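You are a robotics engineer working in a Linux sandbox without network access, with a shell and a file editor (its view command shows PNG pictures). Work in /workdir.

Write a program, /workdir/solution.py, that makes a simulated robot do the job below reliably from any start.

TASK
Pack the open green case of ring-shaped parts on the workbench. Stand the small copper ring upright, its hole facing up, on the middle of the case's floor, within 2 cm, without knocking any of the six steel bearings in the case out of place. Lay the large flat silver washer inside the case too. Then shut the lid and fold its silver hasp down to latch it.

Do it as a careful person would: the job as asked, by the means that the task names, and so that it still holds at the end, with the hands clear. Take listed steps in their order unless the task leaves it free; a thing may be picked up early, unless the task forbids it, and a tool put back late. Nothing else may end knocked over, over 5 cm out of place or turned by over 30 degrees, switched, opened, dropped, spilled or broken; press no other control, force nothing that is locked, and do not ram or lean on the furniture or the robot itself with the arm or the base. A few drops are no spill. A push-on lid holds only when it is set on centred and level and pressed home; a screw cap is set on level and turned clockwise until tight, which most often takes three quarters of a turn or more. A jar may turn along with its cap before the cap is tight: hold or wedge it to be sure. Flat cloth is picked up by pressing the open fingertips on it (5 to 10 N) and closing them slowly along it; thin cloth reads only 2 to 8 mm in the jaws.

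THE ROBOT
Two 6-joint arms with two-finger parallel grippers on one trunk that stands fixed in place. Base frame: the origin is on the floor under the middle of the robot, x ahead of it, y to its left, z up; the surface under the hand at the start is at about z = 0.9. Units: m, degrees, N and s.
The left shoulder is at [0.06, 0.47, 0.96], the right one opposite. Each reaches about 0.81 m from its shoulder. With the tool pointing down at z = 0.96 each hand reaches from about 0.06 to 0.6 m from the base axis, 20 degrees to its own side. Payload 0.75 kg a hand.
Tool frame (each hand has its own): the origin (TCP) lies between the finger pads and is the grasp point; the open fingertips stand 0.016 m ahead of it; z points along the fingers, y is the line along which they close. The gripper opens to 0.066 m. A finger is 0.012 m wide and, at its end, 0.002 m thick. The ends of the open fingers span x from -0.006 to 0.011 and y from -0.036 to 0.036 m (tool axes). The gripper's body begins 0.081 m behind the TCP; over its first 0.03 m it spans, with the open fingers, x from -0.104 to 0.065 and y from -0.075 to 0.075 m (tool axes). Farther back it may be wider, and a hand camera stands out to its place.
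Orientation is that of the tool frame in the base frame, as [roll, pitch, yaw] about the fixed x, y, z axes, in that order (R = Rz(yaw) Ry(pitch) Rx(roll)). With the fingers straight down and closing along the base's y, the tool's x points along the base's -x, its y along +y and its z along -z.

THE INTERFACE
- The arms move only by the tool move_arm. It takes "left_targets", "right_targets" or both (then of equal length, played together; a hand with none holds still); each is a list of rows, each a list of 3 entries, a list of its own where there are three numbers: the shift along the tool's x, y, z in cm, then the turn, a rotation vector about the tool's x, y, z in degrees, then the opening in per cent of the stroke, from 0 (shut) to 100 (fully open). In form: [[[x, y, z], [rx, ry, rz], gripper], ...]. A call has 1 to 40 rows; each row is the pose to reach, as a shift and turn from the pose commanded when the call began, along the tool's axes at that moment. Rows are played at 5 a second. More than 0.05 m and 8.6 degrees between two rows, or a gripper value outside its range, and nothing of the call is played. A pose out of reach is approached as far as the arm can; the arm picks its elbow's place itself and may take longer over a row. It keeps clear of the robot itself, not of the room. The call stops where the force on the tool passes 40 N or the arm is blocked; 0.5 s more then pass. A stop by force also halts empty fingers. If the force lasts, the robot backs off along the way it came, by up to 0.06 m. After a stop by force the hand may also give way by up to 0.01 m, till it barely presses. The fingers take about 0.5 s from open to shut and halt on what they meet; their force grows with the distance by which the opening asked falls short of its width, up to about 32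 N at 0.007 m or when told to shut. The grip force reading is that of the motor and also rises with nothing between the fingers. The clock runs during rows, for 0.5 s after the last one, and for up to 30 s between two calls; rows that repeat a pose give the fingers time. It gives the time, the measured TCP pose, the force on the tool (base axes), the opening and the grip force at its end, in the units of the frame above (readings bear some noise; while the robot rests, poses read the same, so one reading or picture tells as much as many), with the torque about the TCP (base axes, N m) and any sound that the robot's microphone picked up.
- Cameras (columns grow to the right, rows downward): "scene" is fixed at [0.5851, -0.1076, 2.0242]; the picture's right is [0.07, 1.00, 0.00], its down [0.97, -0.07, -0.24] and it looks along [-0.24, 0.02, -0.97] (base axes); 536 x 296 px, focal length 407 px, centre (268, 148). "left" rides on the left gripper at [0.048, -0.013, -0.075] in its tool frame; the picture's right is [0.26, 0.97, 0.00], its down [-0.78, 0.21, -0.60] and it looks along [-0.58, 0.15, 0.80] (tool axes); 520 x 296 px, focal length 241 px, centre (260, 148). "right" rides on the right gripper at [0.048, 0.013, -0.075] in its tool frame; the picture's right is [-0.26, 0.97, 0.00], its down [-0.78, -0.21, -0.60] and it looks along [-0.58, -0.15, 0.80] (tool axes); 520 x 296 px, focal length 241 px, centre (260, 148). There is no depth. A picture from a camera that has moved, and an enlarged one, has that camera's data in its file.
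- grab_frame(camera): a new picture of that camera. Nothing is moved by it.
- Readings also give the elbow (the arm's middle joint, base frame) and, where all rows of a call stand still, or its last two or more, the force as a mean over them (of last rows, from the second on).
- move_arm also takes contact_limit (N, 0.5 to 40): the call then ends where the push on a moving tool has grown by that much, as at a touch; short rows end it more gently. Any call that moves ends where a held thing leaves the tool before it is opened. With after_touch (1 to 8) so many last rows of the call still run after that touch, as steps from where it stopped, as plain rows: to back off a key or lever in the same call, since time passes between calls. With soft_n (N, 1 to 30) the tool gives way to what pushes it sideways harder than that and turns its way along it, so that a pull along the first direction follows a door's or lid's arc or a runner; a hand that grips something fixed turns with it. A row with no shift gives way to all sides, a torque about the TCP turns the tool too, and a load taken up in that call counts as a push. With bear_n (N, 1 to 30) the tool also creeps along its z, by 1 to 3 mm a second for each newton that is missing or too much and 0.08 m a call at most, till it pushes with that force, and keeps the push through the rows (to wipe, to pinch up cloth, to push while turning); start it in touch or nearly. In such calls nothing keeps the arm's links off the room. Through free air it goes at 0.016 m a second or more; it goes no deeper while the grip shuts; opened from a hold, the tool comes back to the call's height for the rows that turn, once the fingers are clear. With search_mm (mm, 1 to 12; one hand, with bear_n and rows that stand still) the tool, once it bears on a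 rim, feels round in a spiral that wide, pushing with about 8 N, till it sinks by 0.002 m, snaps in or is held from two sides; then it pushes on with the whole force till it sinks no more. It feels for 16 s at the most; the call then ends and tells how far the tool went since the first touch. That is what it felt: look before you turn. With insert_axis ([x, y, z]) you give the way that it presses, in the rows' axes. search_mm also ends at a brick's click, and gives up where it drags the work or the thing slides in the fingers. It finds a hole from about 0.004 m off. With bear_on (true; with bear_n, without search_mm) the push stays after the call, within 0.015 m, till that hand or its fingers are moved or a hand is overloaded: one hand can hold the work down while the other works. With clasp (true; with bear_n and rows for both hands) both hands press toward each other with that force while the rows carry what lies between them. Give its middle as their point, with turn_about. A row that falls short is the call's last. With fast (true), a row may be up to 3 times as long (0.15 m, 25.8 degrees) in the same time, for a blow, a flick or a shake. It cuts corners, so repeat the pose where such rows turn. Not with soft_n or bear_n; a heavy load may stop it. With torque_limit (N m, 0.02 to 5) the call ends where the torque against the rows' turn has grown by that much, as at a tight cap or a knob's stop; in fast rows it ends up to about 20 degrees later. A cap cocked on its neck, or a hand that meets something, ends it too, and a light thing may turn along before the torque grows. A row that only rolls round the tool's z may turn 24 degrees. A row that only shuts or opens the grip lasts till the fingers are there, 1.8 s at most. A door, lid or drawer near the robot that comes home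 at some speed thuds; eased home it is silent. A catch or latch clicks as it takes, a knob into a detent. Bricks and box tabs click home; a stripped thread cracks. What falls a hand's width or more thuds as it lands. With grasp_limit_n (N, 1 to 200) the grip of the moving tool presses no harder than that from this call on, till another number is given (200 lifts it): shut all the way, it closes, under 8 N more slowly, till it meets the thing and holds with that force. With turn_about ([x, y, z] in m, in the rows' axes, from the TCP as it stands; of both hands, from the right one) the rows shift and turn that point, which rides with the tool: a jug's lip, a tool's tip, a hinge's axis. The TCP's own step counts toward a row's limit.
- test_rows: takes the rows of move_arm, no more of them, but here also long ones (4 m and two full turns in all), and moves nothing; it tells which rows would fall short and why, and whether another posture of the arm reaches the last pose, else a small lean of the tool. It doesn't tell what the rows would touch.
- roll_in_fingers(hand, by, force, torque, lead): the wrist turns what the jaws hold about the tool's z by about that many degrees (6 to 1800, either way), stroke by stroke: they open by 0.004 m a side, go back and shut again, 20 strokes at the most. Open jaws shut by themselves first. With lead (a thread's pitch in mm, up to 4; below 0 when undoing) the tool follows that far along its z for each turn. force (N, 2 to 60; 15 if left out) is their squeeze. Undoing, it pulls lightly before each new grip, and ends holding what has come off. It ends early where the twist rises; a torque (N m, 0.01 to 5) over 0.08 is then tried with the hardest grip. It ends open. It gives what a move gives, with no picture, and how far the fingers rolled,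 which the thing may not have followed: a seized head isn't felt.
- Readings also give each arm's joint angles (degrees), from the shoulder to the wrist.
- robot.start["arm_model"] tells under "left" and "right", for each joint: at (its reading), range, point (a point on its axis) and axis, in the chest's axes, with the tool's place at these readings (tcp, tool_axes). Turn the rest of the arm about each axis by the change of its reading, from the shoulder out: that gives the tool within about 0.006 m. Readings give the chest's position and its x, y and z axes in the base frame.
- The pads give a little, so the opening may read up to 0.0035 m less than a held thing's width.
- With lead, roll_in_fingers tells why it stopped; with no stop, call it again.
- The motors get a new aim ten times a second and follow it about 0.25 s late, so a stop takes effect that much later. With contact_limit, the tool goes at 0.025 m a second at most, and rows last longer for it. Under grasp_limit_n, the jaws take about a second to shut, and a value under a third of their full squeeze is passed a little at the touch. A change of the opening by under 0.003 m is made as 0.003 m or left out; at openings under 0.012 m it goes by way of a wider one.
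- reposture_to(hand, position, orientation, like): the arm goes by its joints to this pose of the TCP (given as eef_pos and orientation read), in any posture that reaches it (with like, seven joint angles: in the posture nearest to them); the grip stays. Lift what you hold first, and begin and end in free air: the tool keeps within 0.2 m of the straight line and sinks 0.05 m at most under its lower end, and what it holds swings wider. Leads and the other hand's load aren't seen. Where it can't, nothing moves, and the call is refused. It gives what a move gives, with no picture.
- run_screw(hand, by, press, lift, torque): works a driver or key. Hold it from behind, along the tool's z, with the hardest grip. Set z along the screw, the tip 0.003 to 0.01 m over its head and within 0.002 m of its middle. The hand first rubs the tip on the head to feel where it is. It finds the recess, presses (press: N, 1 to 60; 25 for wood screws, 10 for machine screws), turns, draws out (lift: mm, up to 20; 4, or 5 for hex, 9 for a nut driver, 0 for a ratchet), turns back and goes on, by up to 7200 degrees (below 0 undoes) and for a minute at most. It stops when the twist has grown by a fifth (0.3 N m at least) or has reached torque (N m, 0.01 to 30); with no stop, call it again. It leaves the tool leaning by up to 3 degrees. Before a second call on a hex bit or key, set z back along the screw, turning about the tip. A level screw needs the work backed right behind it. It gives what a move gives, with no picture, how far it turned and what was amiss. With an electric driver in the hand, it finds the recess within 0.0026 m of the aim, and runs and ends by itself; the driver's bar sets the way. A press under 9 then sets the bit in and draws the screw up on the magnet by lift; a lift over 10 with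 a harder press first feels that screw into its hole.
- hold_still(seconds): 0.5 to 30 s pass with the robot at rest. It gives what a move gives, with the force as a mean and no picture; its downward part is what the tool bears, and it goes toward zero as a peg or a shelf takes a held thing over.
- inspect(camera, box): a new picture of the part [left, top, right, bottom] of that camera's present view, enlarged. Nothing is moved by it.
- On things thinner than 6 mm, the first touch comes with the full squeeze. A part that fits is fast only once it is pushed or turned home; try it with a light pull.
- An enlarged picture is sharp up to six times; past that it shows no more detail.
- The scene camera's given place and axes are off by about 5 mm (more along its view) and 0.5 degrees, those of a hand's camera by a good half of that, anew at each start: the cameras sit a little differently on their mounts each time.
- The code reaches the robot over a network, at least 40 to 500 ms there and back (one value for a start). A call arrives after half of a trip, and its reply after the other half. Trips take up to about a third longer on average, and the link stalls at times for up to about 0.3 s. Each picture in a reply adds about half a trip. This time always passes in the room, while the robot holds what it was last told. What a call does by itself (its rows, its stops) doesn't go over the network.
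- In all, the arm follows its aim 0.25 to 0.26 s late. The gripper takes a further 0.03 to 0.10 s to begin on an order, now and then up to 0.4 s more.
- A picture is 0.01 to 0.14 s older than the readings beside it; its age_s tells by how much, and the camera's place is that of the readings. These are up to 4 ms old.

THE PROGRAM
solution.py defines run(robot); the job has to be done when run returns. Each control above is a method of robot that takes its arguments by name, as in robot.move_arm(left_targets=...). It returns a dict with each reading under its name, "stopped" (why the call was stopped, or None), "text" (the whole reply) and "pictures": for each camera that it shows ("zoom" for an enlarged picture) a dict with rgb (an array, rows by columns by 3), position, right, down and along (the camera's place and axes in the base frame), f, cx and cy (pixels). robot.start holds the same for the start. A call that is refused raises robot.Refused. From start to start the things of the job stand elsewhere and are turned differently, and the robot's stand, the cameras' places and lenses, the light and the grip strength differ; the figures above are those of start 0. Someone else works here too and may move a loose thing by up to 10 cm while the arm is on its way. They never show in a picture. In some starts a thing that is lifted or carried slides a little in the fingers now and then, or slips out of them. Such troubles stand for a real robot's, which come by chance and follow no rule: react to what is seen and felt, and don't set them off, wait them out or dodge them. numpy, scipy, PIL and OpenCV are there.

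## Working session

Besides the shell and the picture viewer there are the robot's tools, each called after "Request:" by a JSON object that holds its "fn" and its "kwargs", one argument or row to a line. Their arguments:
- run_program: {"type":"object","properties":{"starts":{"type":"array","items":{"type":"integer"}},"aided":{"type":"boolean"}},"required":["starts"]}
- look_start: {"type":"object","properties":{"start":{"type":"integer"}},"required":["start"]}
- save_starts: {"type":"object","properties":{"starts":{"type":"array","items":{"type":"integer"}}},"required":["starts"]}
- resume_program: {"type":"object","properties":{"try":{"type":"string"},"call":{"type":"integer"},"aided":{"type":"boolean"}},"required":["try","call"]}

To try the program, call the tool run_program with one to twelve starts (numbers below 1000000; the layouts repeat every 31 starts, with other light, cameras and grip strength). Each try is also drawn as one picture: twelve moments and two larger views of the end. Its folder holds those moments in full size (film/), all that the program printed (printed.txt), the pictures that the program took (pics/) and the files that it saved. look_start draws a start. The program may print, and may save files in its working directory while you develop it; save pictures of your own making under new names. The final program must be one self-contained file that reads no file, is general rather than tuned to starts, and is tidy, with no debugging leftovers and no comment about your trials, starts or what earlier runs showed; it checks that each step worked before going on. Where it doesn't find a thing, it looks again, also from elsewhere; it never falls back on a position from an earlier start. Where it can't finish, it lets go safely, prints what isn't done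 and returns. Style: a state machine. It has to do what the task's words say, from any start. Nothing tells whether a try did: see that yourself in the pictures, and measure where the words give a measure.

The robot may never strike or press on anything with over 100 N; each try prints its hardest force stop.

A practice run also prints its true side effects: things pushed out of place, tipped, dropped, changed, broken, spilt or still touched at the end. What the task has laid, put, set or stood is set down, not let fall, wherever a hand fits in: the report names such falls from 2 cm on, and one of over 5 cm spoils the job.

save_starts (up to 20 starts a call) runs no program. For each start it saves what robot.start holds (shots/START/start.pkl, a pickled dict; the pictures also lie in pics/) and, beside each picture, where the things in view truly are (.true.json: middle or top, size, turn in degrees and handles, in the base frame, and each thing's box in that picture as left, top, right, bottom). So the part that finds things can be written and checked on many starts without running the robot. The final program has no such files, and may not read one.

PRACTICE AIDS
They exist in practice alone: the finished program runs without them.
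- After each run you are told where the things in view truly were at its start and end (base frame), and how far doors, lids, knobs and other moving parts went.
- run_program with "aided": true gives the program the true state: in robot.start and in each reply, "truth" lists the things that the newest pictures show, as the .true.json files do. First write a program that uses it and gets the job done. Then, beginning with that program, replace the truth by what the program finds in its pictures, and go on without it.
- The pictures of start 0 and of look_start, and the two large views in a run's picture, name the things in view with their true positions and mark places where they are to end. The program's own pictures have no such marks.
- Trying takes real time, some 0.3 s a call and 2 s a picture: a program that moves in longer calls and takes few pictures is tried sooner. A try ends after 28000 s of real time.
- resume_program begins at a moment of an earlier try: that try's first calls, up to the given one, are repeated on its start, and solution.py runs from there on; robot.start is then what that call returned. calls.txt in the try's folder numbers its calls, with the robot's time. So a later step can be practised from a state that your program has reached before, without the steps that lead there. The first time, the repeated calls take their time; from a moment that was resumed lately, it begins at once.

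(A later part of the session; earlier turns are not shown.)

View /workdir/runs/052_start938063/film.png

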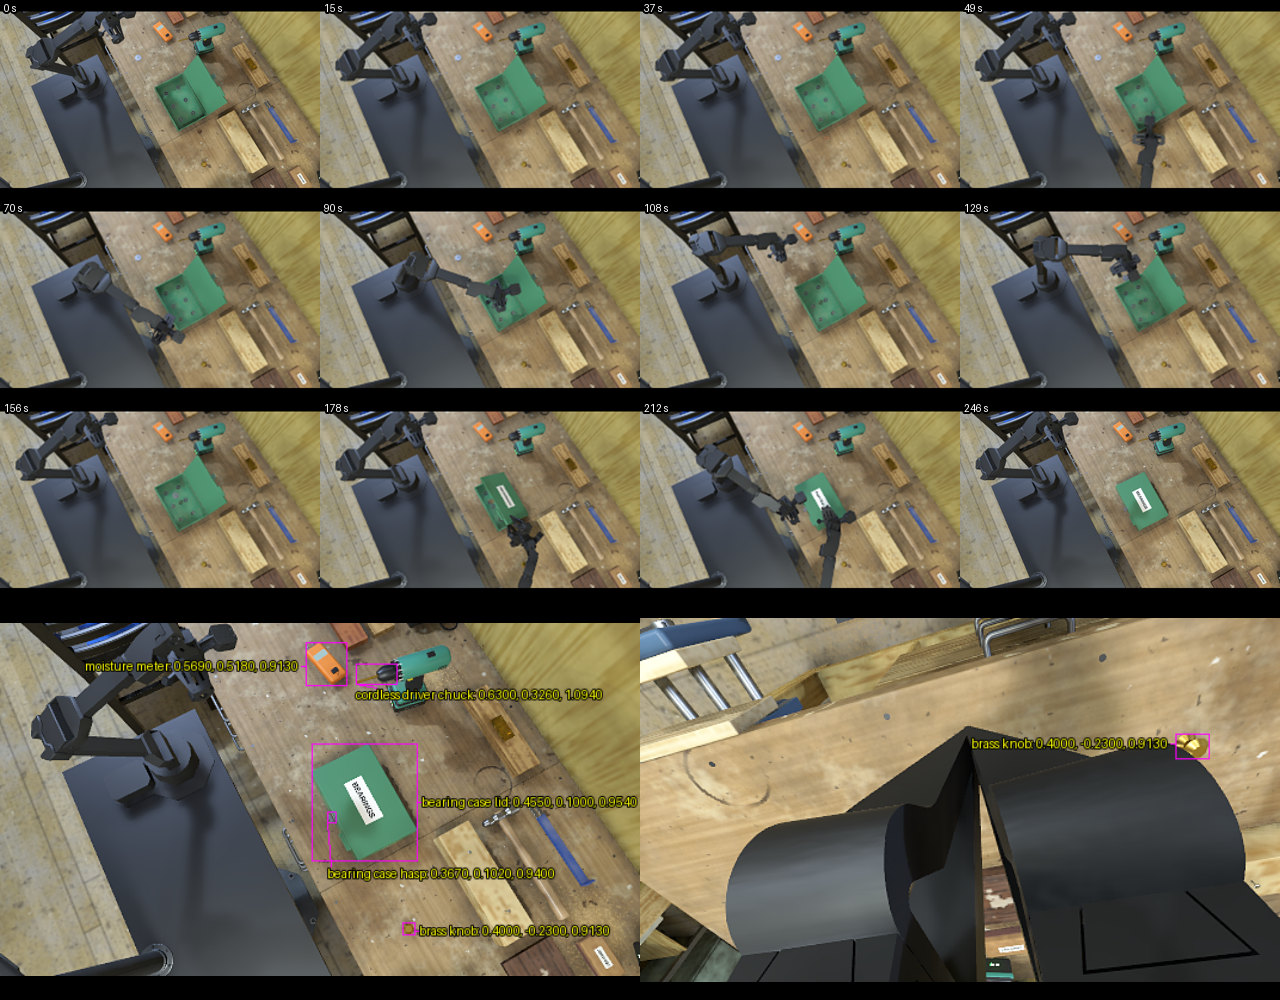

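```bash
cd /workdir && for d in runs/052_*; do echo "$d $(wc -l < $d/calls.txt) $(tail -1 $d/calls.txt | cut -c1-120)"; done; ls runs/052_start938063/film; ls runs | sed 's/.*start//' | sort -n | uniq | tr '\n' ' '; echo; ls shots | sort -n | tr '\n' ' '
```

```text
runs/052_start921347 115 115 205.5 s move_arm
runs/052_start926581 111 111 209.3 s move_arm
runs/052_start932719 113 113 217.0 s move_arm
runs/052_start938063 166 166 245.5 s move_arm
runs/052_start943897 150 150 210.8 s move_arm
runs/052_start949231 121 121 207.8 s move_arm
runs/052_start954673 115 115 199.0 s move_arm
runs/052_start960149 111 111 216.2 s move_arm
runs/052_start965807 115 115 185.5 s move_arm
runs/052_start971323 117 117 181.5 s move_arm
runs/052_start976489 110 110 175.9 s move_arm
runs/052_start982951 133 133 226.7 s move_arm
00_0s.png
01_15s.png
02_37s.png
03_49s.png
04_70s.png
05_90s.png
06_108s.png
07_129s.png
08_156s.png
09_178s.png
10_212s.png
11_246s.png
0 1 2 3 4 5 6 7 8 9 10 11 12 13 14 15 16 17 18 19 20 21 22 23 24 25 26 27 28 29 30 42 45 51 62 67 75 76 79 80 90 106 107 138 155 156 157 158 159 160 161 162 163 164 165 166 167 168 169 170 171 172 173 174 175 176 185 1001 1517 2002 3003 3777 4004 5005 6006 7007 8008 9009 10010 11011 12012 44721 73205 91093 100003 123456 161803 271828 310000 310001 310002 310003 310005 310006 310011 310012 310016 345678 412001 423117 434229 445338 456447 467551 478663 489774 501885 512996 524107 535218 546321 611001 623457 637829 648213 654321 659947 671393 684521 697733 709151 722879 735607 748999 803311 815527 829643 836759 841877 858991 864103 877219 883337 896453 905569 918687 921347 926581 932719 938063 943897 949231 954673 960149 965807 971323 976489 982951 
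0 1 2 3 4 5 6 7 8 9 10 11 12 13 14 15 16 17 18 19 20 21 22 23 24 25 26 27 28 29 30 31 32 33 34 35 36 37 38 39 40 41 42 43 44 45 46 47 48 49 50 51 52 53 54 55 56 57 58 59 60 61 62 63 64 65 66 67 68 69 70 71 72 73 74 75 76 77 78 79 80 81 82 83 84 85 86 87 88 89 90 201 243 287 333 379 411 468 502 555 603 649 688 731 777 812 859 903 941 972 999 1002 1517 2345 3777 5120 6543 8191 9999 14142 17320 22360 27182 31415 44721 57721 66260 73205 86602 91093 99991 100003 123456 161803 199999 234567 271828 314159 345678 400009 456789 500029 567890 602214 654321 700001 765432 800011 876543 900007 987654 
```

```bash
cd /workdir && python - <<'E'
import random,os
done=[921347,926581,932719,938063,943897,949231,954673,960149,965807,971323,976489,982951]
cov={n%31 for n in done}; print(sorted(cov),len(cov))
used={int(d.split('start')[1]) for d in os.listdir('runs')}|{int(d) for d in os.listdir('shots')}
random.seed(20261229)
out=[]
for l in range(31):
    if l in cov: continue
    while True:
        n=random.randrange(200000,300000)
        if n%31==l and n not in used: break
    out.append(n)
print(out,len(out))
E
```

```text
[0, 2, 3, 9, 11, 17, 20, 22, 27, 28] 10
[265516, 272308, 269054, 218711, 212202, 230121, 211554, 270642, 217137, 229848, 292314, 253689, 212833, 227869, 273131, 248643, 266252, 247560, 284358, 214394, 207668] 21
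```

Request:
{"fn": "run_program", "kwargs": {
  "starts": [265516,272308,269054,218711,212202,230121,211554,270642,217137,229848,292314]
}}

```text
start 265516: the program ran to its end; ended at 285 s after 220 calls; force stops 0; side effects: none; picture: runs/053_start265516/film.png
truly, at the start (base frame, m): bearing case top [0.45, -0.05, 0.905], turned -90.0 degrees; ball bearing middle [0.41, -0.05, 0.908], turned -87.0 degrees; fender washer middle [0.538, 0.236, 0.901], turned -120.0 degrees; bearing case lid middle [0.57, -0.051, 1.027], turned to 110.0 degrees (shut 0.0, open 110.0); bearing case hasp middle [0.606, -0.05, 1.125], turned to 80.0 degrees (shut 0.0, open 80.0); brass knob middle [0.4, -0.38, 0.913], turned 0.0 degrees; started nail middle [0.62, -0.45, 0.975], slid to 0.0 (shut 0.0, open 0.025); bar clamp middle [0.6, 0.659, 0.912], turned 0.0 degrees; moisture meter middle [0.569, 0.368, 0.913], turned 100.0 degrees; bar clamp jaw middle [0.555, 0.656, 0.912], slid to -0.0 (shut 0.0, open 0.16); shelf beam middle [0.62, -0.37, 0.93], turned 90.0 degrees; bar clamp pad middle [0.547, 0.69, 0.912], slid to 0.0 (shut 0.0, open 0.024); ball bearing middle [0.41, -0.13, 0.908], turned -95.0 degrees; cordless driver chuck middle [0.63, 0.176, 1.094], turned to -0.0 degrees (shut 0.0, open 360.0)
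truly, at the end (base frame, m): bearing case top [0.45, -0.05, 0.905], turned -90.0 degrees; ball bearing middle [0.41, -0.05, 0.908], turned -87.0 degrees; ball bearing middle [0.485, -0.05, 0.908], turned -95.0 degrees; fender washer middle [0.538, 0.236, 0.901], turned -120.0 degrees; bearing case lid middle [0.57, -0.051, 1.027], turned to 110.0 degrees (shut 0.0, open 110.0); bearing case hasp middle [0.606, -0.05, 1.125], turned to 80.0 degrees (shut 0.0, open 80.0); brass knob middle [0.4, -0.38, 0.913], turned 0.0 degrees; bar clamp middle [0.6, 0.659, 0.912], turned 0.0 degrees
truly, parts that move: bearing case lid turns from 0 (shut) to 110 (open) degrees: 110 at the start, 110 to 110 on the way, 110 at the end; bearing case hasp turns from 0 (shut) to 80 (open) degrees: 80 at the start, 80 to 80 on the way, 80 at the end; started nail slides from 0 (shut) to 25 (open) mm: 0 at the start, 0 to 0 on the way, 0 at the end; bar clamp jaw slides from 0 (shut) to 160 (open) mm: -0 at the start, -0 to -0 on the way, -0 at the end; bar clamp pad slides from 0 (shut) to 24 (open) mm: 0 at the start, 0 to 0 on the way, 0 at the end; cordless driver chuck turns from 0 (shut) to 360 (open) degrees: -0 at the start, -0 to -0 on the way, -0 at the end; moisture meter switch slides from 0 (shut) to 12 (open) mm: -0 at the start, -0 to -0 on the way, -0 at the end; old nail slides from 0 (shut) to 25 (open) mm: 16 at the start, 16 to 16 on the way, 16 at the end
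No hand gets at the ring without touching something else.
No hand gets at the ring without touching something else.
No hand gets at the ring without touching something else.
No hand gets at the ring without touching something else.
No hand gets at the ring without touching something else.
No hand gets at the ring without touching something else.
No hand gets at the ring without touching something else.
No hand gets at the ring without touching something else.
No hand gets at the ring without touching something else.
No hand gets at the ring without touching something else.
No hand gets at the ring without touching something else.
Not done (it did not work in several tries): stand the ring in the case, lay the washer in the case, shut the lid, latch the hasp

start 272308: the program ran to its end; ended at 229 s after 131 calls; force stops 0; side effects: none; picture: runs/053_start272308/film.png
truly, at the start (base frame, m): bearing case top [0.45, 0.15, 0.905], turned -90.0 degrees; ball bearing middle [0.41, 0.15, 0.908], turned -87.0 degrees; ball bearing middle [0.485, 0.15, 0.908], turned -95.0 degrees; fender washer middle [0.339, 0.331, 0.901], turned 44.0 degrees; bearing case lid middle [0.57, 0.149, 1.027], turned to 110.0 degrees (shut 0.0, open 110.0); bearing case hasp middle [0.606, 0.15, 1.125], turned to 80.0 degrees (shut 0.0, open 80.0); cordless driver chuck middle [0.63, 0.376, 1.094], turned to -0.0 degrees (shut 0.0, open 360.0); moisture meter switch middle [0.577, 0.521, 0.93], slid to -0.0 (shut 0.0, open 0.012); ball bearing middle [0.41, 0.23, 0.908], turned -93.0 degrees; moisture meter middle [0.569, 0.568, 0.913], turned 100.0 degrees; ball bearing middle [0.485, 0.23, 0.908], turned -95.0 degrees; brass knob middle [0.4, -0.18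, 0.913], turned 0.0 degrees; cordless driver trigger middle [0.684, 0.366, 1.051], slid to -0.0 (shut 0.0, open 0.008); walnut serving board middle [0.63, -0.46, 0.91], turned 90.0 degrees; bearing case middle [0.45, 0.15, 0.924], turned -90.0 degrees; cordless driver middle [0.72, 0.36, 1.035], turned 170.0 degrees
truly, at the end (base frame, m): bearing case lid middle [0.453, 0.148, 0.954], turned to -0.0 degrees (shut 0.0, open 110.0); bearing case hasp middle [0.365, 0.151, 0.94], turned to 0.1 degrees (shut 0.0, open 80.0); brass knob middle [0.4, -0.18, 0.913], turned 0.0 degrees; cordless driver chuck middle [0.63, 0.376, 1.094], turned to -0.0 degrees (shut 0.0, open 360.0); moisture meter middle [0.569, 0.568, 0.913], turned 100.0 degrees
truly, parts that move: bearing case lid turns from 0 (shut) to 110 (open) degrees: 110 at the start, -0 to 110 on the way, -0 at the end; bearing case hasp turns from 0 (shut) to 80 (open) degrees: 80 at the start, -0 to 80 on the way, 0.1 at the end; cordless driver chuck turns from 0 (shut) to 360 (open) degrees: -0 at the start, -0 to -0 on the way, -0 at the end; moisture meter switch slides from 0 (shut) to 12 (open) mm: -0 at the start, -0 to -0 on the way, -0 at the end; cordless driver trigger slides from 0 (shut) to 8 (open) mm: -0 at the start, -0 to -0 on the way, -0 at the end; north top bench drawer slides from 0 (shut) to 380 (open) mm: 0 at the start, 0 to 0 on the way, 0 at the end; old nail slides from 0 (shut) to 25 (open) mm: 16 at the start, 16 to 16 on the way, 16 at the end; centre top bench drawer slides from 0 (shut) to 380 (open) mm: 0 at the start, 0 to 0 on the way, 0 at the end
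Done: the ring and the washer are in the case, the lid is shut and the hasp is latched.

start 269054: the program ran to its end; ended at 211 s after 130 calls; force stops 0; side effects: none; picture: runs/053_start269054/film.png
truly, at the start (base frame, m): copper ferrule middle [0.545, -0.212, 0.908], turned -100.0 degrees; bearing case top [0.45, 0.05, 0.905], turned -90.0 degrees; ball bearing middle [0.41, 0.05, 0.908], turned -87.0 degrees; ball bearing middle [0.485, 0.05, 0.908], turned -95.0 degrees; fender washer middle [0.31, 0.265, 0.901], turned -68.0 degrees; bearing case lid middle [0.57, 0.049, 1.027], turned to 110.0 degrees (shut 0.0, open 110.0); bearing case hasp middle [0.606, 0.05, 1.125], turned to 80.0 degrees (shut 0.0, open 80.0); brass knob middle [0.4, -0.28, 0.913], turned 0.0 degrees; moisture meter switch middle [0.577, 0.421, 0.93], slid to -0.0 (shut 0.0, open 0.012); moisture meter middle [0.569, 0.468, 0.913], turned 100.0 degrees; cordless driver chuck middle [0.63, 0.276, 1.094], turned to -0.0 degrees (shut 0.0, open 360.0); walnut serving board middle [0.63, -0.56, 0.91], turned 90.0 degrees; bar clamp middle [0.6, 0.759, 0.912], turned 0.0 degrees; north top bench drawer middle [0.479, 0.545, 0.77], slid to 0.0 (shut 0.0, open 0.38); ball bearing middle [0.41, 0.13, 0.908], turned -93.0 degrees; shelf beam middle [0.62, -0.27, 0.93], turned 90.0 degrees
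truly, at the end (base frame, m): bearing case lid middle [0.452, 0.053, 0.954], turned to -0.0 degrees (shut 0.0, open 110.0); bearing case hasp middle [0.364, 0.054, 0.94], turned to -0.0 degrees (shut 0.0, open 80.0); brass knob middle [0.4, -0.28, 0.913], turned 0.0 degrees; moisture meter switch middle [0.577, 0.421, 0.93], slid to -0.0 (shut 0.0, open 0.012); moisture meter middle [0.569, 0.468, 0.913], turned 100.0 degrees
truly, parts that move: bearing case lid turns from 0 (shut) to 110 (open) degrees: 110 at the start, -0 to 110 on the way, -0 at the end; bearing case hasp turns from 0 (shut) to 80 (open) degrees: 80 at the start, -0 to 80 on the way, -0 at the end; moisture meter switch slides from 0 (shut) to 12 (open) mm: -0 at the start, -0 to -0 on the way, -0 at the end; cordless driver chuck turns from 0 (shut) to 360 (open) degrees: -0 at the start, -0 to -0 on the way, -0 at the end; north top bench drawer slides from 0 (shut) to 380 (open) mm: 0 at the start, 0 to 0 on the way, 0 at the end; centre top bench drawer slides from 0 (shut) to 380 (open) mm: 0 at the start, 0 to 0 on the way, 0 at the end; started nail slides from 0 (shut) to 25 (open) mm: 0 at the start, 0 to 0 on the way, 0 at the end; old nail slides from 0 (shut) to 25 (open) mm: 16 at the start, 16 to 16 on the way, 16 at the end
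Done: the ring and the washer are in the case, the lid is shut and the hasp is latched.

start 218711: the program ran to its end; ended at 202 s after 114 calls; force stops 0; side effects: none; picture: runs/053_start218711/film.png
truly, at the start (base frame, m): copper ferrule middle [0.347, -0.271, 0.908], turned 159.0 degrees; bearing case top [0.45, -0.05, 0.905], turned -90.0 degrees; ball bearing middle [0.41, -0.05, 0.908], turned -87.0 degrees; ball bearing middle [0.485, -0.05, 0.908], turned -95.0 degrees; fender washer middle [0.487, 0.198, 0.901], turned 56.0 degrees; bearing case lid middle [0.57, -0.051, 1.027], turned to 110.0 degrees (shut 0.0, open 110.0); bearing case hasp middle [0.606, -0.05, 1.125], turned to 80.0 degrees (shut 0.0, open 80.0); brass knob middle [0.4, -0.38, 0.913], turned 0.0 degrees; started nail middle [0.62, -0.45, 0.975], slid to 0.0 (shut 0.0, open 0.025); bar clamp middle [0.6, 0.659, 0.912], turned 0.0 degrees; moisture meter middle [0.569, 0.368, 0.913], turned 100.0 degrees; moisture meter switch middle [0.577, 0.321, 0.93], slid to -0.0 (shut 0.0, open 0.012); bar clamp jaw middle [0.555, 0.656, 0.912], slid to -0.0 (shut 0.0, open 0.16); shelf beam middle [0.62, -0.37, 0.93], turned 90.0 degrees; bar clamp pad middle [0.547, 0.69, 0.912], slid to 0.0 (shut 0.0, open 0.024); ball bearing middle [0.41, -0.13, 0.908], turned -95.0 degrees
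truly, at the end (base frame, m): bearing case lid middle [0.452, -0.048, 0.954], turned to -0.0 degrees (shut 0.0, open 110.0); bearing case hasp middle [0.364, -0.047, 0.94], turned to 0.0 degrees (shut 0.0, open 80.0); brass knob middle [0.4, -0.38, 0.913], turned 0.0 degrees; bar clamp middle [0.6, 0.659, 0.912], turned 0.0 degrees
truly, parts that move: bearing case lid turns from 0 (shut) to 110 (open) degrees: 110 at the start, -0 to 110 on the way, -0 at the end; bearing case hasp turns from 0 (shut) to 80 (open) degrees: 80 at the start, -0 to 80 on the way, 0 at the end; started nail slides from 0 (shut) to 25 (open) mm: 0 at the start, 0 to 0 on the way, 0 at the end; moisture meter switch slides from 0 (shut) to 12 (open) mm: -0 at the start, -0 to -0 on the way, -0 at the end; bar clamp jaw slides from 0 (shut) to 160 (open) mm: -0 at the start, -0 to -0 on the way, -0 at the end; bar clamp pad slides from 0 (shut) to 24 (open) mm: 0 at the start, 0 to 0 on the way, 0 at the end; cordless driver chuck turns from 0 (shut) to 360 (open) degrees: -0 at the start, -0 to -0 on the way, -0 at the end; centre top bench drawer slides from 0 (shut) to 380 (open) mm: 0 at the start, 0 to 0 on the way, 0 at the end
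Done: the ring and the washer are in the case, the lid is shut and the hasp is latched.

start 212202: the program ran to its end; ended at 172 s after 112 calls; force stops 0; side effects: none; picture: runs/053_start212202/film.png
truly, at the start (base frame, m): copper ferrule middle [0.49, -0.295, 0.908], turned -86.0 degrees; bearing case top [0.45, 0.05, 0.905], turned -90.0 degrees; ball bearing middle [0.41, 0.05, 0.908], turned -87.0 degrees; ball bearing middle [0.485, 0.05, 0.908], turned -95.0 degrees; fender washer middle [0.45, 0.24, 0.901], turned 159.0 degrees; bearing case lid middle [0.57, 0.049, 1.027], turned to 110.0 degrees (shut 0.0, open 110.0); bearing case hasp middle [0.606, 0.05, 1.125], turned to 80.0 degrees (shut 0.0, open 80.0); brass knob middle [0.4, -0.28, 0.913], turned 0.0 degrees; moisture meter switch middle [0.577, 0.421, 0.93], slid to -0.0 (shut 0.0, open 0.012); moisture meter middle [0.569, 0.468, 0.913], turned 100.0 degrees; started nail middle [0.62, -0.35, 0.975], slid to 0.0 (shut 0.0, open 0.025); cordless driver chuck middle [0.63, 0.276, 1.094], turned to -0.0 degrees (shut 0.0, open 360.0); walnut serving board middle [0.63, -0.56, 0.91], turned 90.0 degrees; bar clamp middle [0.6, 0.759, 0.912], turned 0.0 degrees; ball bearing middle [0.41, 0.13, 0.908], turned -93.0 degrees; shelf beam middle [0.62, -0.27, 0.93], turned 90.0 degrees
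truly, at the end (base frame, m): bearing case lid middle [0.453, 0.053, 0.954], turned to -0.0 degrees (shut 0.0, open 110.0); bearing case hasp middle [0.365, 0.054, 0.94], turned to 0.0 degrees (shut 0.0, open 80.0); brass knob middle [0.4, -0.28, 0.913], turned 0.0 degrees; moisture meter switch middle [0.577, 0.421, 0.93], slid to -0.0 (shut 0.0, open 0.012); moisture meter middle [0.569, 0.468, 0.913], turned 100.0 degrees
truly, parts that move: bearing case lid turns from 0 (shut) to 110 (open) degrees: 110 at the start, -0 to 110 on the way, -0 at the end; bearing case hasp turns from 0 (shut) to 80 (open) degrees: 80 at the start, -0 to 80 on the way, 0 at the end; moisture meter switch slides from 0 (shut) to 12 (open) mm: -0 at the start, -0 to -0 on the way, -0 at the end; started nail slides from 0 (shut) to 25 (open) mm: 0 at the start, 0 to 0 on the way, 0 at the end; cordless driver chuck turns from 0 (shut) to 360 (open) degrees: -0 at the start, -0 to -0 on the way, -0 at the end; old nail slides from 0 (shut) to 25 (open) mm: 16 at the start, 16 to 16 on the way, 16 at the end
Done: the ring and the washer are in the case, the lid is shut and the hasp is latched.

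start 230121: the program ran to its end; ended at 242 s after 134 calls; force stops 0; side effects: none; picture: runs/053_start230121/film.png
truly, at the start (base frame, m): copper ferrule middle [0.387, -0.206, 0.908], turned -23.0 degrees; bearing case top [0.45, 0.05, 0.905], turned -90.0 degrees; ball bearing middle [0.485, 0.05, 0.908], turned -95.0 degrees; fender washer middle [0.351, 0.29, 0.901], turned 83.0 degrees; bearing case lid middle [0.57, 0.049, 1.027], turned to 110.0 degrees (shut 0.0, open 110.0); bearing case hasp middle [0.606, 0.05, 1.125], turned to 80.0 degrees (shut 0.0, open 80.0); brass knob middle [0.4, -0.28, 0.913], turned 0.0 degrees; moisture meter switch middle [0.577, 0.421, 0.93], slid to -0.0 (shut 0.0, open 0.012); moisture meter middle [0.569, 0.468, 0.913], turned 100.0 degrees; started nail middle [0.62, -0.35, 0.975], slid to 0.0 (shut 0.0, open 0.025); cordless driver chuck middle [0.63, 0.276, 1.094], turned to -0.0 degrees (shut 0.0, open 360.0); walnut serving board middle [0.63, -0.56, 0.91], turned 90.0 degrees; bar clamp middle [0.6, 0.759, 0.912], turned 0.0 degrees; ball bearing middle [0.41, 0.13, 0.908], turned -93.0 degrees; shelf beam middle [0.62, -0.27, 0.93], turned 90.0 degrees
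truly, at the end (base frame, m): bearing case lid middle [0.452, 0.053, 0.954], turned to -0.0 degrees (shut 0.0, open 110.0); bearing case hasp middle [0.364, 0.054, 0.94], turned to -0.0 degrees (shut 0.0, open 80.0); brass knob middle [0.4, -0.28, 0.913], turned 0.0 degrees; moisture meter switch middle [0.577, 0.421, 0.93], slid to -0.0 (shut 0.0, open 0.012); moisture meter middle [0.569, 0.468, 0.913], turned 100.0 degrees
truly, parts that move: bearing case lid turns from 0 (shut) to 110 (open) degrees: 110 at the start, -0 to 110 on the way, -0 at the end; bearing case hasp turns from 0 (shut) to 80 (open) degrees: 80 at the start, -0 to 80 on the way, -0 at the end; moisture meter switch slides from 0 (shut) to 12 (open) mm: -0 at the start, -0 to -0 on the way, -0 at the end; started nail slides from 0 (shut) to 25 (open) mm: 0 at the start, 0 to 0 on the way, 0 at the end; cordless driver chuck turns from 0 (shut) to 360 (open) degrees: -0 at the start, -0 to -0 on the way, -0 at the end; old nail slides from 0 (shut) to 25 (open) mm: 16 at the start, 16 to 16 on the way, 16 at the end
Done: the ring and the washer are in the case, the lid is shut and the hasp is latched.

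start 211554: the program ran to its end; ended at 179 s after 114 calls; force stops 0; side effects: none; picture: runs/053_start211554/film.png
truly, at the start (base frame, m): copper ferrule middle [0.401, -0.229, 0.908], turned -95.0 degrees; bearing case top [0.45, 0.05, 0.905], turned -90.0 degrees; ball bearing middle [0.41, 0.05, 0.908], turned -87.0 degrees; ball bearing middle [0.485, 0.05, 0.908], turned -95.0 degrees; fender washer middle [0.333, 0.269, 0.901], turned 172.0 degrees; bearing case lid middle [0.57, 0.049, 1.027], turned to 110.0 degrees (shut 0.0, open 110.0); bearing case hasp middle [0.606, 0.05, 1.125], turned to 80.0 degrees (shut 0.0, open 80.0); brass knob middle [0.4, -0.28, 0.913], turned 0.0 degrees; moisture meter switch middle [0.577, 0.421, 0.93], slid to -0.0 (shut 0.0, open 0.012); moisture meter middle [0.569, 0.468, 0.913], turned 100.0 degrees; started nail middle [0.62, -0.35, 0.975], slid to 0.0 (shut 0.0, open 0.025); walnut serving board middle [0.63, -0.56, 0.91], turned 90.0 degrees; south top bench drawer middle [0.479, -0.435, 0.77], slid to -0.0 (shut 0.0, open 0.38); bar clamp middle [0.6, 0.759, 0.912], turned 0.0 degrees; ball bearing middle [0.41, 0.13, 0.908], turned -93.0 degrees; shelf beam middle [0.62, -0.27, 0.93], turned 90.0 degrees
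truly, at the end (base frame, m): bearing case lid middle [0.452, 0.052, 0.954], turned to -0.0 degrees (shut 0.0, open 110.0); bearing case hasp middle [0.363, 0.052, 0.94], turned to -0.0 degrees (shut 0.0, open 80.0); brass knob middle [0.4, -0.28, 0.913], turned 0.0 degrees
truly, parts that move: bearing case lid turns from 0 (shut) to 110 (open) degrees: 110 at the start, -0 to 110 on the way, -0 at the end; bearing case hasp turns from 0 (shut) to 80 (open) degrees: 80 at the start, -0 to 80 on the way, -0 at the end; moisture meter switch slides from 0 (shut) to 12 (open) mm: -0 at the start, -0 to -0 on the way, -0 at the end; started nail slides from 0 (shut) to 25 (open) mm: 0 at the start, 0 to 0 on the way, 0 at the end; south top bench drawer slides from 0 (shut) to 380 (open) mm: -0 at the start, -0 to -0 on the way, -0 at the end; centre top bench drawer slides from 0 (shut) to 380 (open) mm: 0 at the start, 0 to 0 on the way, 0 at the end; old nail slides from 0 (shut) to 25 (open) mm: 16 at the start, 16 to 16 on the way, 16 at the end; cordless driver chuck turns from 0 (shut) to 360 (open) degrees: -0 at the start, -0 to -0 on the way, -0 at the end
Done: the ring and the washer are in the case, the lid is shut and the hasp is latched.

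start 270642: the program ran to its end; ended at 188 s after 116 calls; force stops 0; side effects: none; picture: runs/053_start270642/film.png
truly, at the start (base frame, m): bearing case top [0.45, 0.05, 0.905], turned -90.0 degrees; ball bearing middle [0.41, 0.05, 0.908], turned -87.0 degrees; ball bearing middle [0.485, 0.05, 0.908], turned -95.0 degrees; fender washer middle [0.562, 0.309, 0.901], turned 20.0 degrees; bearing case lid middle [0.57, 0.049, 1.027], turned to 110.0 degrees (shut 0.0, open 110.0); bearing case hasp middle [0.606, 0.05, 1.125], turned to 80.0 degrees (shut 0.0, open 80.0); brass knob middle [0.4, -0.28, 0.913], turned 0.0 degrees; moisture meter switch middle [0.577, 0.421, 0.93], slid to -0.0 (shut 0.0, open 0.012); moisture meter middle [0.569, 0.468, 0.913], turned 100.0 degrees; started nail middle [0.62, -0.35, 0.975], slid to 0.0 (shut 0.0, open 0.025); cordless driver chuck middle [0.63, 0.276, 1.094], turned to -0.0 degrees (shut 0.0, open 360.0); walnut serving board middle [0.63, -0.56, 0.91], turned 90.0 degrees; bar clamp middle [0.6, 0.759, 0.912], turned 0.0 degrees; ball bearing middle [0.41, 0.13, 0.908], turned -93.0 degrees; shelf beam middle [0.62, -0.27, 0.93], turned 90.0 degrees
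truly, at the end (base frame, m): bearing case lid middle [0.45, 0.052, 0.954], turned to -0.0 degrees (shut 0.0, open 110.0); bearing case hasp middle [0.362, 0.052, 0.94], turned to -0.0 degrees (shut 0.0, open 80.0); brass knob middle [0.4, -0.28, 0.913], turned 0.0 degrees; moisture meter switch middle [0.577, 0.421, 0.93], slid to -0.0 (shut 0.0, open 0.012); moisture meter middle [0.569, 0.468, 0.913], turned 100.0 degrees
truly, parts that move: bearing case lid turns from 0 (shut) to 110 (open) degrees: 110 at the start, -0 to 110 on the way, -0 at the end; bearing case hasp turns from 0 (shut) to 80 (open) degrees: 80 at the start, -0 to 80 on the way, -0 at the end; moisture meter switch slides from 0 (shut) to 12 (open) mm: -0 at the start, -0 to -0 on the way, -0 at the end; started nail slides from 0 (shut) to 25 (open) mm: 0 at the start, 0 to 0 on the way, 0 at the end; cordless driver chuck turns from 0 (shut) to 360 (open) degrees: -0 at the start, -0 to -0 on the way, -0 at the end; centre top bench drawer slides from 0 (shut) to 380 (open) mm: 0 at the start, 0 to 0 on the way, 0 at the end; battery pack release lever turns from 0 (shut) to 45 (open) degrees: -0 at the start, -0 to -0 on the way, -0 at the end
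Done: the ring and the washer are in the case, the lid is shut and the hasp is latched.

start 217137: the program ran to its end; ended at 171 s after 111 calls; force stops 0; side effects: none; picture: runs/053_start217137/film.png
truly, at the start (base frame, m): copper ferrule middle [0.349, -0.275, 0.908], turned 7.0 degrees; bearing case top [0.45, 0.05, 0.905], turned -90.0 degrees; ball bearing middle [0.41, 0.05, 0.908], turned -87.0 degrees; ball bearing middle [0.485, 0.05, 0.908], turned -95.0 degrees; fender washer middle [0.485, 0.322, 0.901], turned 90.0 degrees; bearing case lid middle [0.57, 0.049, 1.027], turned to 110.0 degrees (shut 0.0, open 110.0); bearing case hasp middle [0.606, 0.05, 1.125], turned to 80.0 degrees (shut 0.0, open 80.0); brass knob middle [0.4, -0.28, 0.913], turned 0.0 degrees; moisture meter switch middle [0.577, 0.421, 0.93], slid to -0.0 (shut 0.0, open 0.012); moisture meter middle [0.569, 0.468, 0.913], turned 100.0 degrees; started nail middle [0.62, -0.35, 0.975], slid to 0.0 (shut 0.0, open 0.025); cordless driver chuck middle [0.63, 0.276, 1.094], turned to -0.0 degrees (shut 0.0, open 360.0); walnut serving board middle [0.63, -0.56, 0.91], turned 90.0 degrees; bar clamp middle [0.6, 0.759, 0.912], turned 0.0 degrees; ball bearing middle [0.41, 0.13, 0.908], turned -93.0 degrees; shelf beam middle [0.62, -0.27, 0.93], turned 90.0 degrees
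truly, at the end (base frame, m): bearing case lid middle [0.448, 0.05, 0.954], turned to -0.0 degrees (shut 0.0, open 110.0); bearing case hasp middle [0.36, 0.051, 0.94], turned to -0.0 degrees (shut 0.0, open 80.0); brass knob middle [0.4, -0.28, 0.913], turned 0.0 degrees; moisture meter middle [0.569, 0.468, 0.913], turned 100.0 degrees; moisture meter switch middle [0.577, 0.421, 0.93], slid to -0.0 (shut 0.0, open 0.012)
truly, parts that move: bearing case lid turns from 0 (shut) to 110 (open) degrees: 110 at the start, -0 to 110 on the way, -0 at the end; bearing case hasp turns from 0 (shut) to 80 (open) degrees: 80 at the start, -0 to 80 on the way, -0 at the end; moisture meter switch slides from 0 (shut) to 12 (open) mm: -0 at the start, -0 to -0 on the way, -0 at the end; started nail slides from 0 (shut) to 25 (open) mm: 0 at the start, 0 to 0 on the way, 0 at the end; cordless driver chuck turns from 0 (shut) to 360 (open) degrees: -0 at the start, -0 to -0 on the way, -0 at the end; centre top bench drawer slides from 0 (shut) to 380 (open) mm: 0 at the start, 0 to 0 on the way, 0 at the end; battery pack release lever turns from 0 (shut) to 45 (open) degrees: -0 at the start, -0 to -0 on the way, -0 at the end
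Done: the ring and the washer are in the case, the lid is shut and the hasp is latched.

start 229848: the program ran to its end; ended at 245 s after 133 calls; force stops 0; side effects: none; picture: runs/053_start229848/film.png
truly, at the start (base frame, m): bearing case top [0.45, 0.05, 0.905], turned -90.0 degrees; ball bearing middle [0.41, 0.05, 0.908], turned -87.0 degrees; ball bearing middle [0.485, 0.05, 0.908], turned -95.0 degrees; fender washer middle [0.349, 0.347, 0.901], turned 177.0 degrees; bearing case lid middle [0.57, 0.049, 1.027], turned to 110.0 degrees (shut 0.0, open 110.0); bearing case hasp middle [0.606, 0.05, 1.125], turned to 80.0 degrees (shut 0.0, open 80.0); brass knob middle [0.4, -0.28, 0.913], turned 0.0 degrees; moisture meter switch middle [0.577, 0.421, 0.93], slid to -0.0 (shut 0.0, open 0.012); moisture meter middle [0.569, 0.468, 0.913], turned 100.0 degrees; started nail middle [0.62, -0.35, 0.975], slid to 0.0 (shut 0.0, open 0.025); cordless driver chuck middle [0.63, 0.276, 1.094], turned to -0.0 degrees (shut 0.0, open 360.0); walnut serving board middle [0.63, -0.56, 0.91], turned 90.0 degrees; bar clamp middle [0.6, 0.759, 0.912], turned 0.0 degrees; ball bearing middle [0.41, 0.13, 0.908], turned -93.0 degrees; shelf beam middle [0.62, -0.27, 0.93], turned 90.0 degrees
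truly, at the end (base frame, m): bearing case lid middle [0.448, 0.051, 0.954], turned to -0.0 degrees (shut 0.0, open 110.0); bearing case hasp middle [0.36, 0.051, 0.94], turned to 0.0 degrees (shut 0.0, open 80.0); brass knob middle [0.4, -0.28, 0.913], turned 0.0 degrees; moisture meter middle [0.569, 0.468, 0.913], turned 100.0 degrees; moisture meter switch middle [0.577, 0.421, 0.93], slid to -0.0 (shut 0.0, open 0.012)
truly, parts that move: bearing case lid turns from 0 (shut) to 110 (open) degrees: 110 at the start, -0 to 110 on the way, -0 at the end; bearing case hasp turns from 0 (shut) to 80 (open) degrees: 80 at the start, -0 to 80 on the way, 0 at the end; moisture meter switch slides from 0 (shut) to 12 (open) mm: -0 at the start, -0 to -0 on the way, -0 at the end; started nail slides from 0 (shut) to 25 (open) mm: 0 at the start, 0 to 0 on the way, 0 at the end; cordless driver chuck turns from 0 (shut) to 360 (open) degrees: -0 at the start, -0 to -0 on the way, -0 at the end; centre top bench drawer slides from 0 (shut) to 380 (open) mm: 0 at the start, 0 to 0 on the way, 0 at the end; cordless driver direction switch slides from 0 (shut) to 8 (open) mm: 0 at the start, 0 to 0 on the way, 0 at the end; old nail slides from 0 (shut) to 25 (open) mm: 16 at the start, 16 to 16 on the way, 16 at the end
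The washer slipped out of the fingers.
Done: the ring and the washer are in the case, the lid is shut and the hasp is latched.

start 292314: the program ran to its end; ended at 281 s after 148 calls; force stops 0; side effects: none; picture: runs/053_start292314/film.png
truly, at the start (base frame, m): copper ferrule middle [0.381, -0.213, 0.908], turned 68.0 degrees; bearing case top [0.45, 0.05, 0.905], turned -90.0 degrees; ball bearing middle [0.41, 0.05, 0.908], turned -87.0 degrees; ball bearing middle [0.485, 0.05, 0.908], turned -95.0 degrees; fender washer middle [0.463, 0.364, 0.901], turned -13.0 degrees; bearing case lid middle [0.57, 0.049, 1.027], turned to 110.0 degrees (shut 0.0, open 110.0); bearing case hasp middle [0.606, 0.05, 1.125], turned to 80.0 degrees (shut 0.0, open 80.0); brass knob middle [0.4, -0.28, 0.913], turned 0.0 degrees; moisture meter switch middle [0.577, 0.421, 0.93], slid to -0.0 (shut 0.0, open 0.012); moisture meter middle [0.569, 0.468, 0.913], turned 100.0 degrees; started nail middle [0.62, -0.35, 0.975], slid to 0.0 (shut 0.0, open 0.025); cordless driver chuck middle [0.63, 0.276, 1.094], turned to -0.0 degrees (shut 0.0, open 360.0); walnut serving board middle [0.63, -0.56, 0.91], turned 90.0 degrees; bar clamp middle [0.6, 0.759, 0.912], turned 0.0 degrees; ball bearing middle [0.41, 0.13, 0.908], turned -93.0 degrees; shelf beam middle [0.62, -0.27, 0.93], turned 90.0 degrees
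truly, at the end (base frame, m): bearing case lid middle [0.453, 0.053, 0.954], turned to -0.0 degrees (shut 0.0, open 110.0); bearing case hasp middle [0.365, 0.054, 0.94], turned to -0.0 degrees (shut 0.0, open 80.0); brass knob middle [0.4, -0.28, 0.913], turned 0.0 degrees; moisture meter switch middle [0.577, 0.421, 0.93], slid to -0.0 (shut 0.0, open 0.012); moisture meter middle [0.569, 0.468, 0.913], turned 100.0 degrees
truly, parts that move: bearing case lid turns from 0 (shut) to 110 (open) degrees: 110 at the start, -0 to 110 on the way, -0 at the end; bearing case hasp turns from 0 (shut) to 80 (open) degrees: 80 at the start, -0 to 80 on the way, -0 at the end; moisture meter switch slides from 0 (shut) to 12 (open) mm: -0 at the start, -0 to -0 on the way, -0 at the end; started nail slides from 0 (shut) to 25 (open) mm: 0 at the start, 0 to 0 on the way, 0 at the end; cordless driver chuck turns from 0 (shut) to 360 (open) degrees: -0 at the start, -0 to -0 on the way, -0 at the end; old nail slides from 0 (shut) to 25 (open) mm: 16 at the start, 16 to 16 on the way, 16 at the end; centre top bench drawer slides from 0 (shut) to 380 (open) mm: 0 at the start, 0 to 0 on the way, 0 at the end
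Done: the ring and the washer are in the case, the lid is shut and the hasp is latched.
```

View /workdir/runs/053_start265516/film.png

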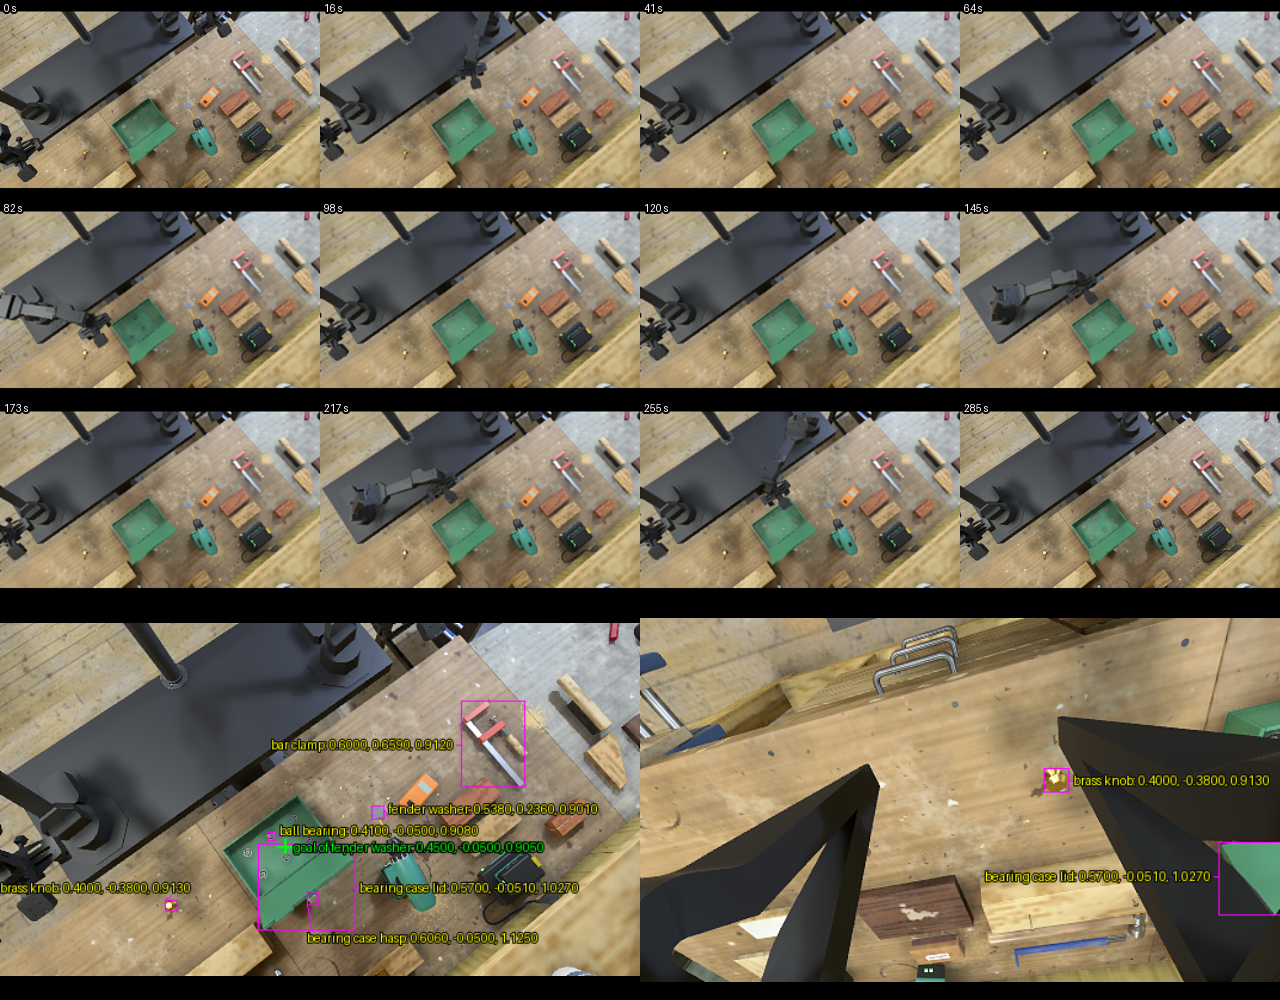

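```bash
cd /workdir && ls . src && wc -l src/* && cat final.sh mk.sh ld.py && ls runs/053_start265516/pics | grep png | tr '\n' ' ' | cut -c1-1500
```

```text
.:
__pycache__
crop.py
dev
final.sh
hasp
keep_final_v1.py
keep_final_v2.py
keep_final_v3.py
ld.py
m.py
mk.sh
mont.py
my
pics
replay_hasp.py
runs
shots
sm.py
solution.py
src
src_v1
src_v2
src_v2b
src_v3
start0
t_all.py
t_b2.py
t_b3.py
t_b4.py
t_b5.py
t_b6.py
t_bear.py
t_c2.py
t_cal.py
t_cams.py
t_case.py
t_case2.py
t_clut.py
t_col.py
t_draw.py
t_ev.py
t_find.py
t_got.py
t_gr.py
t_gr2.py
t_hasp.py
t_hasp0.py
t_hasp2.py
t_hasp3.py
t_hasp4.py
t_hasp5.py
t_hasp6.py
t_hs.py
t_hs2.py
t_hs3.py
t_lag.py
t_lat.py
t_lid.py
t_lim.py
t_ly.py
t_mount.py
t_mount2.py
t_mv.py
t_off.py
t_off2.py
t_off3.py
t_plan.py
t_r1.py
t_reg.py
t_rep.py
t_rep2.py
t_ring0.py
t_shots.py
t_shots2.py
t_slide.py
t_tip.py
t_touch.py
t_var.py
t_wc.py
t_wc2.py
tab.py
v.py
verify.py

src:
a_head.py
b_cam.py
c1_case.py
c2_find.py
d_arm.py
e1_plan.py
e2_job.py
   87 src/a_head.py
  222 src/b_cam.py
  102 src/c1_case.py
  192 src/c2_find.py
  306 src/d_arm.py
  223 src/e1_plan.py
  523 src/e2_job.py
 1655 total
#!/bin/bash
cd /workdir; python - <<'P'
import glob
open('solution.py','w').write('\n\n\n'.join(open(f).read().strip('\n') for f in sorted(glob.glob('src/[a-e]*.py')))+'\n')
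P
#!/bin/bash
cd /workdir; cat src/[a-e]*.py dev/trace.py "$@" > solution.py
import pickle,glob,json,time,sys
from PIL import Image
for f in sorted(glob.glob('/workdir/src/[a-e]*.py')): exec(compile(open(f).read(),f,'exec'))
np.set_printoptions(precision=1,suppress=True,linewidth=170)
000_left.png 000_right.png 000_scene.png 003_scene.png 004_zoom.png 005_zoom.png 006_zoom.png 007_zoom.png 008_zoom.png 009_zoom.png 010_zoom.png 011_zoom.png 012_zoom.png 013_zoom.png 014_zoom.png 016_zoom.png 019_left.png 023_right.png 025_zoom.png 026_zoom.png 027_zoom.png 030_right.png 032_right.png 036_zoom.png 037_zoom.png 038_zoom.png 039_zoom.png 040_zoom.png 041_zoom.png 042_zoom.png 043_zoom.png 046_right.png 048_zoom.png 049_zoom.png 050_zoom.png 052_zoom.png 053_zoom.png 054_zoom.png 055_zoom.png 056_zoom.png 059_right.png 061_zoom.png 062_zoom.png 064_zoom.png 065_zoom.png 066_zoom.png 067_zoom.png 068_zoom.png 069_zoom.png 072_right.png 074_zoom.png 075_zoom.png 077_zoom.png 078_zoom.png 079_zoom.png 080_zoom.png 081_zoom.png 082_zoom.png 085_right.png 087_zoom.png 088_zoom.png 090_zoom.png 091_zoom.png 092_zoom.png 093_zoom.png 094_zoom.png 095_zoom.png 098_right.png 100_zoom.png 101_zoom.png 103_zoom.png 104_zoom.png 105_zoom.png 106_zoom.png 107_zoom.png 108_zoom.png 111_right.png 113_zoom.png 114_zoom.png 115_zoom.png 116_zoom.png 118_zoom.png 119_zoom.png 120_zoom.png 121_zoom.png 123_right.png 126_zoom.png 127_zoom.png 128_zoom.png 129_zoom.png 130_zoom.png 131_zoom.png 132_zoom.png 133_zoom.png 136_right.png 138_right.png 140_right.png 143_right.png 145_right.png 148_right.png 152_left.png 154_left.png 156_left.png 159_left.png 161_left.png 163_left.png 166_zoom.png 167_zoom.png 168_zoom.png 169_zoom.png 170_zoom.png 171_zoom.png 172_zoom.png 173_zoom.png
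```

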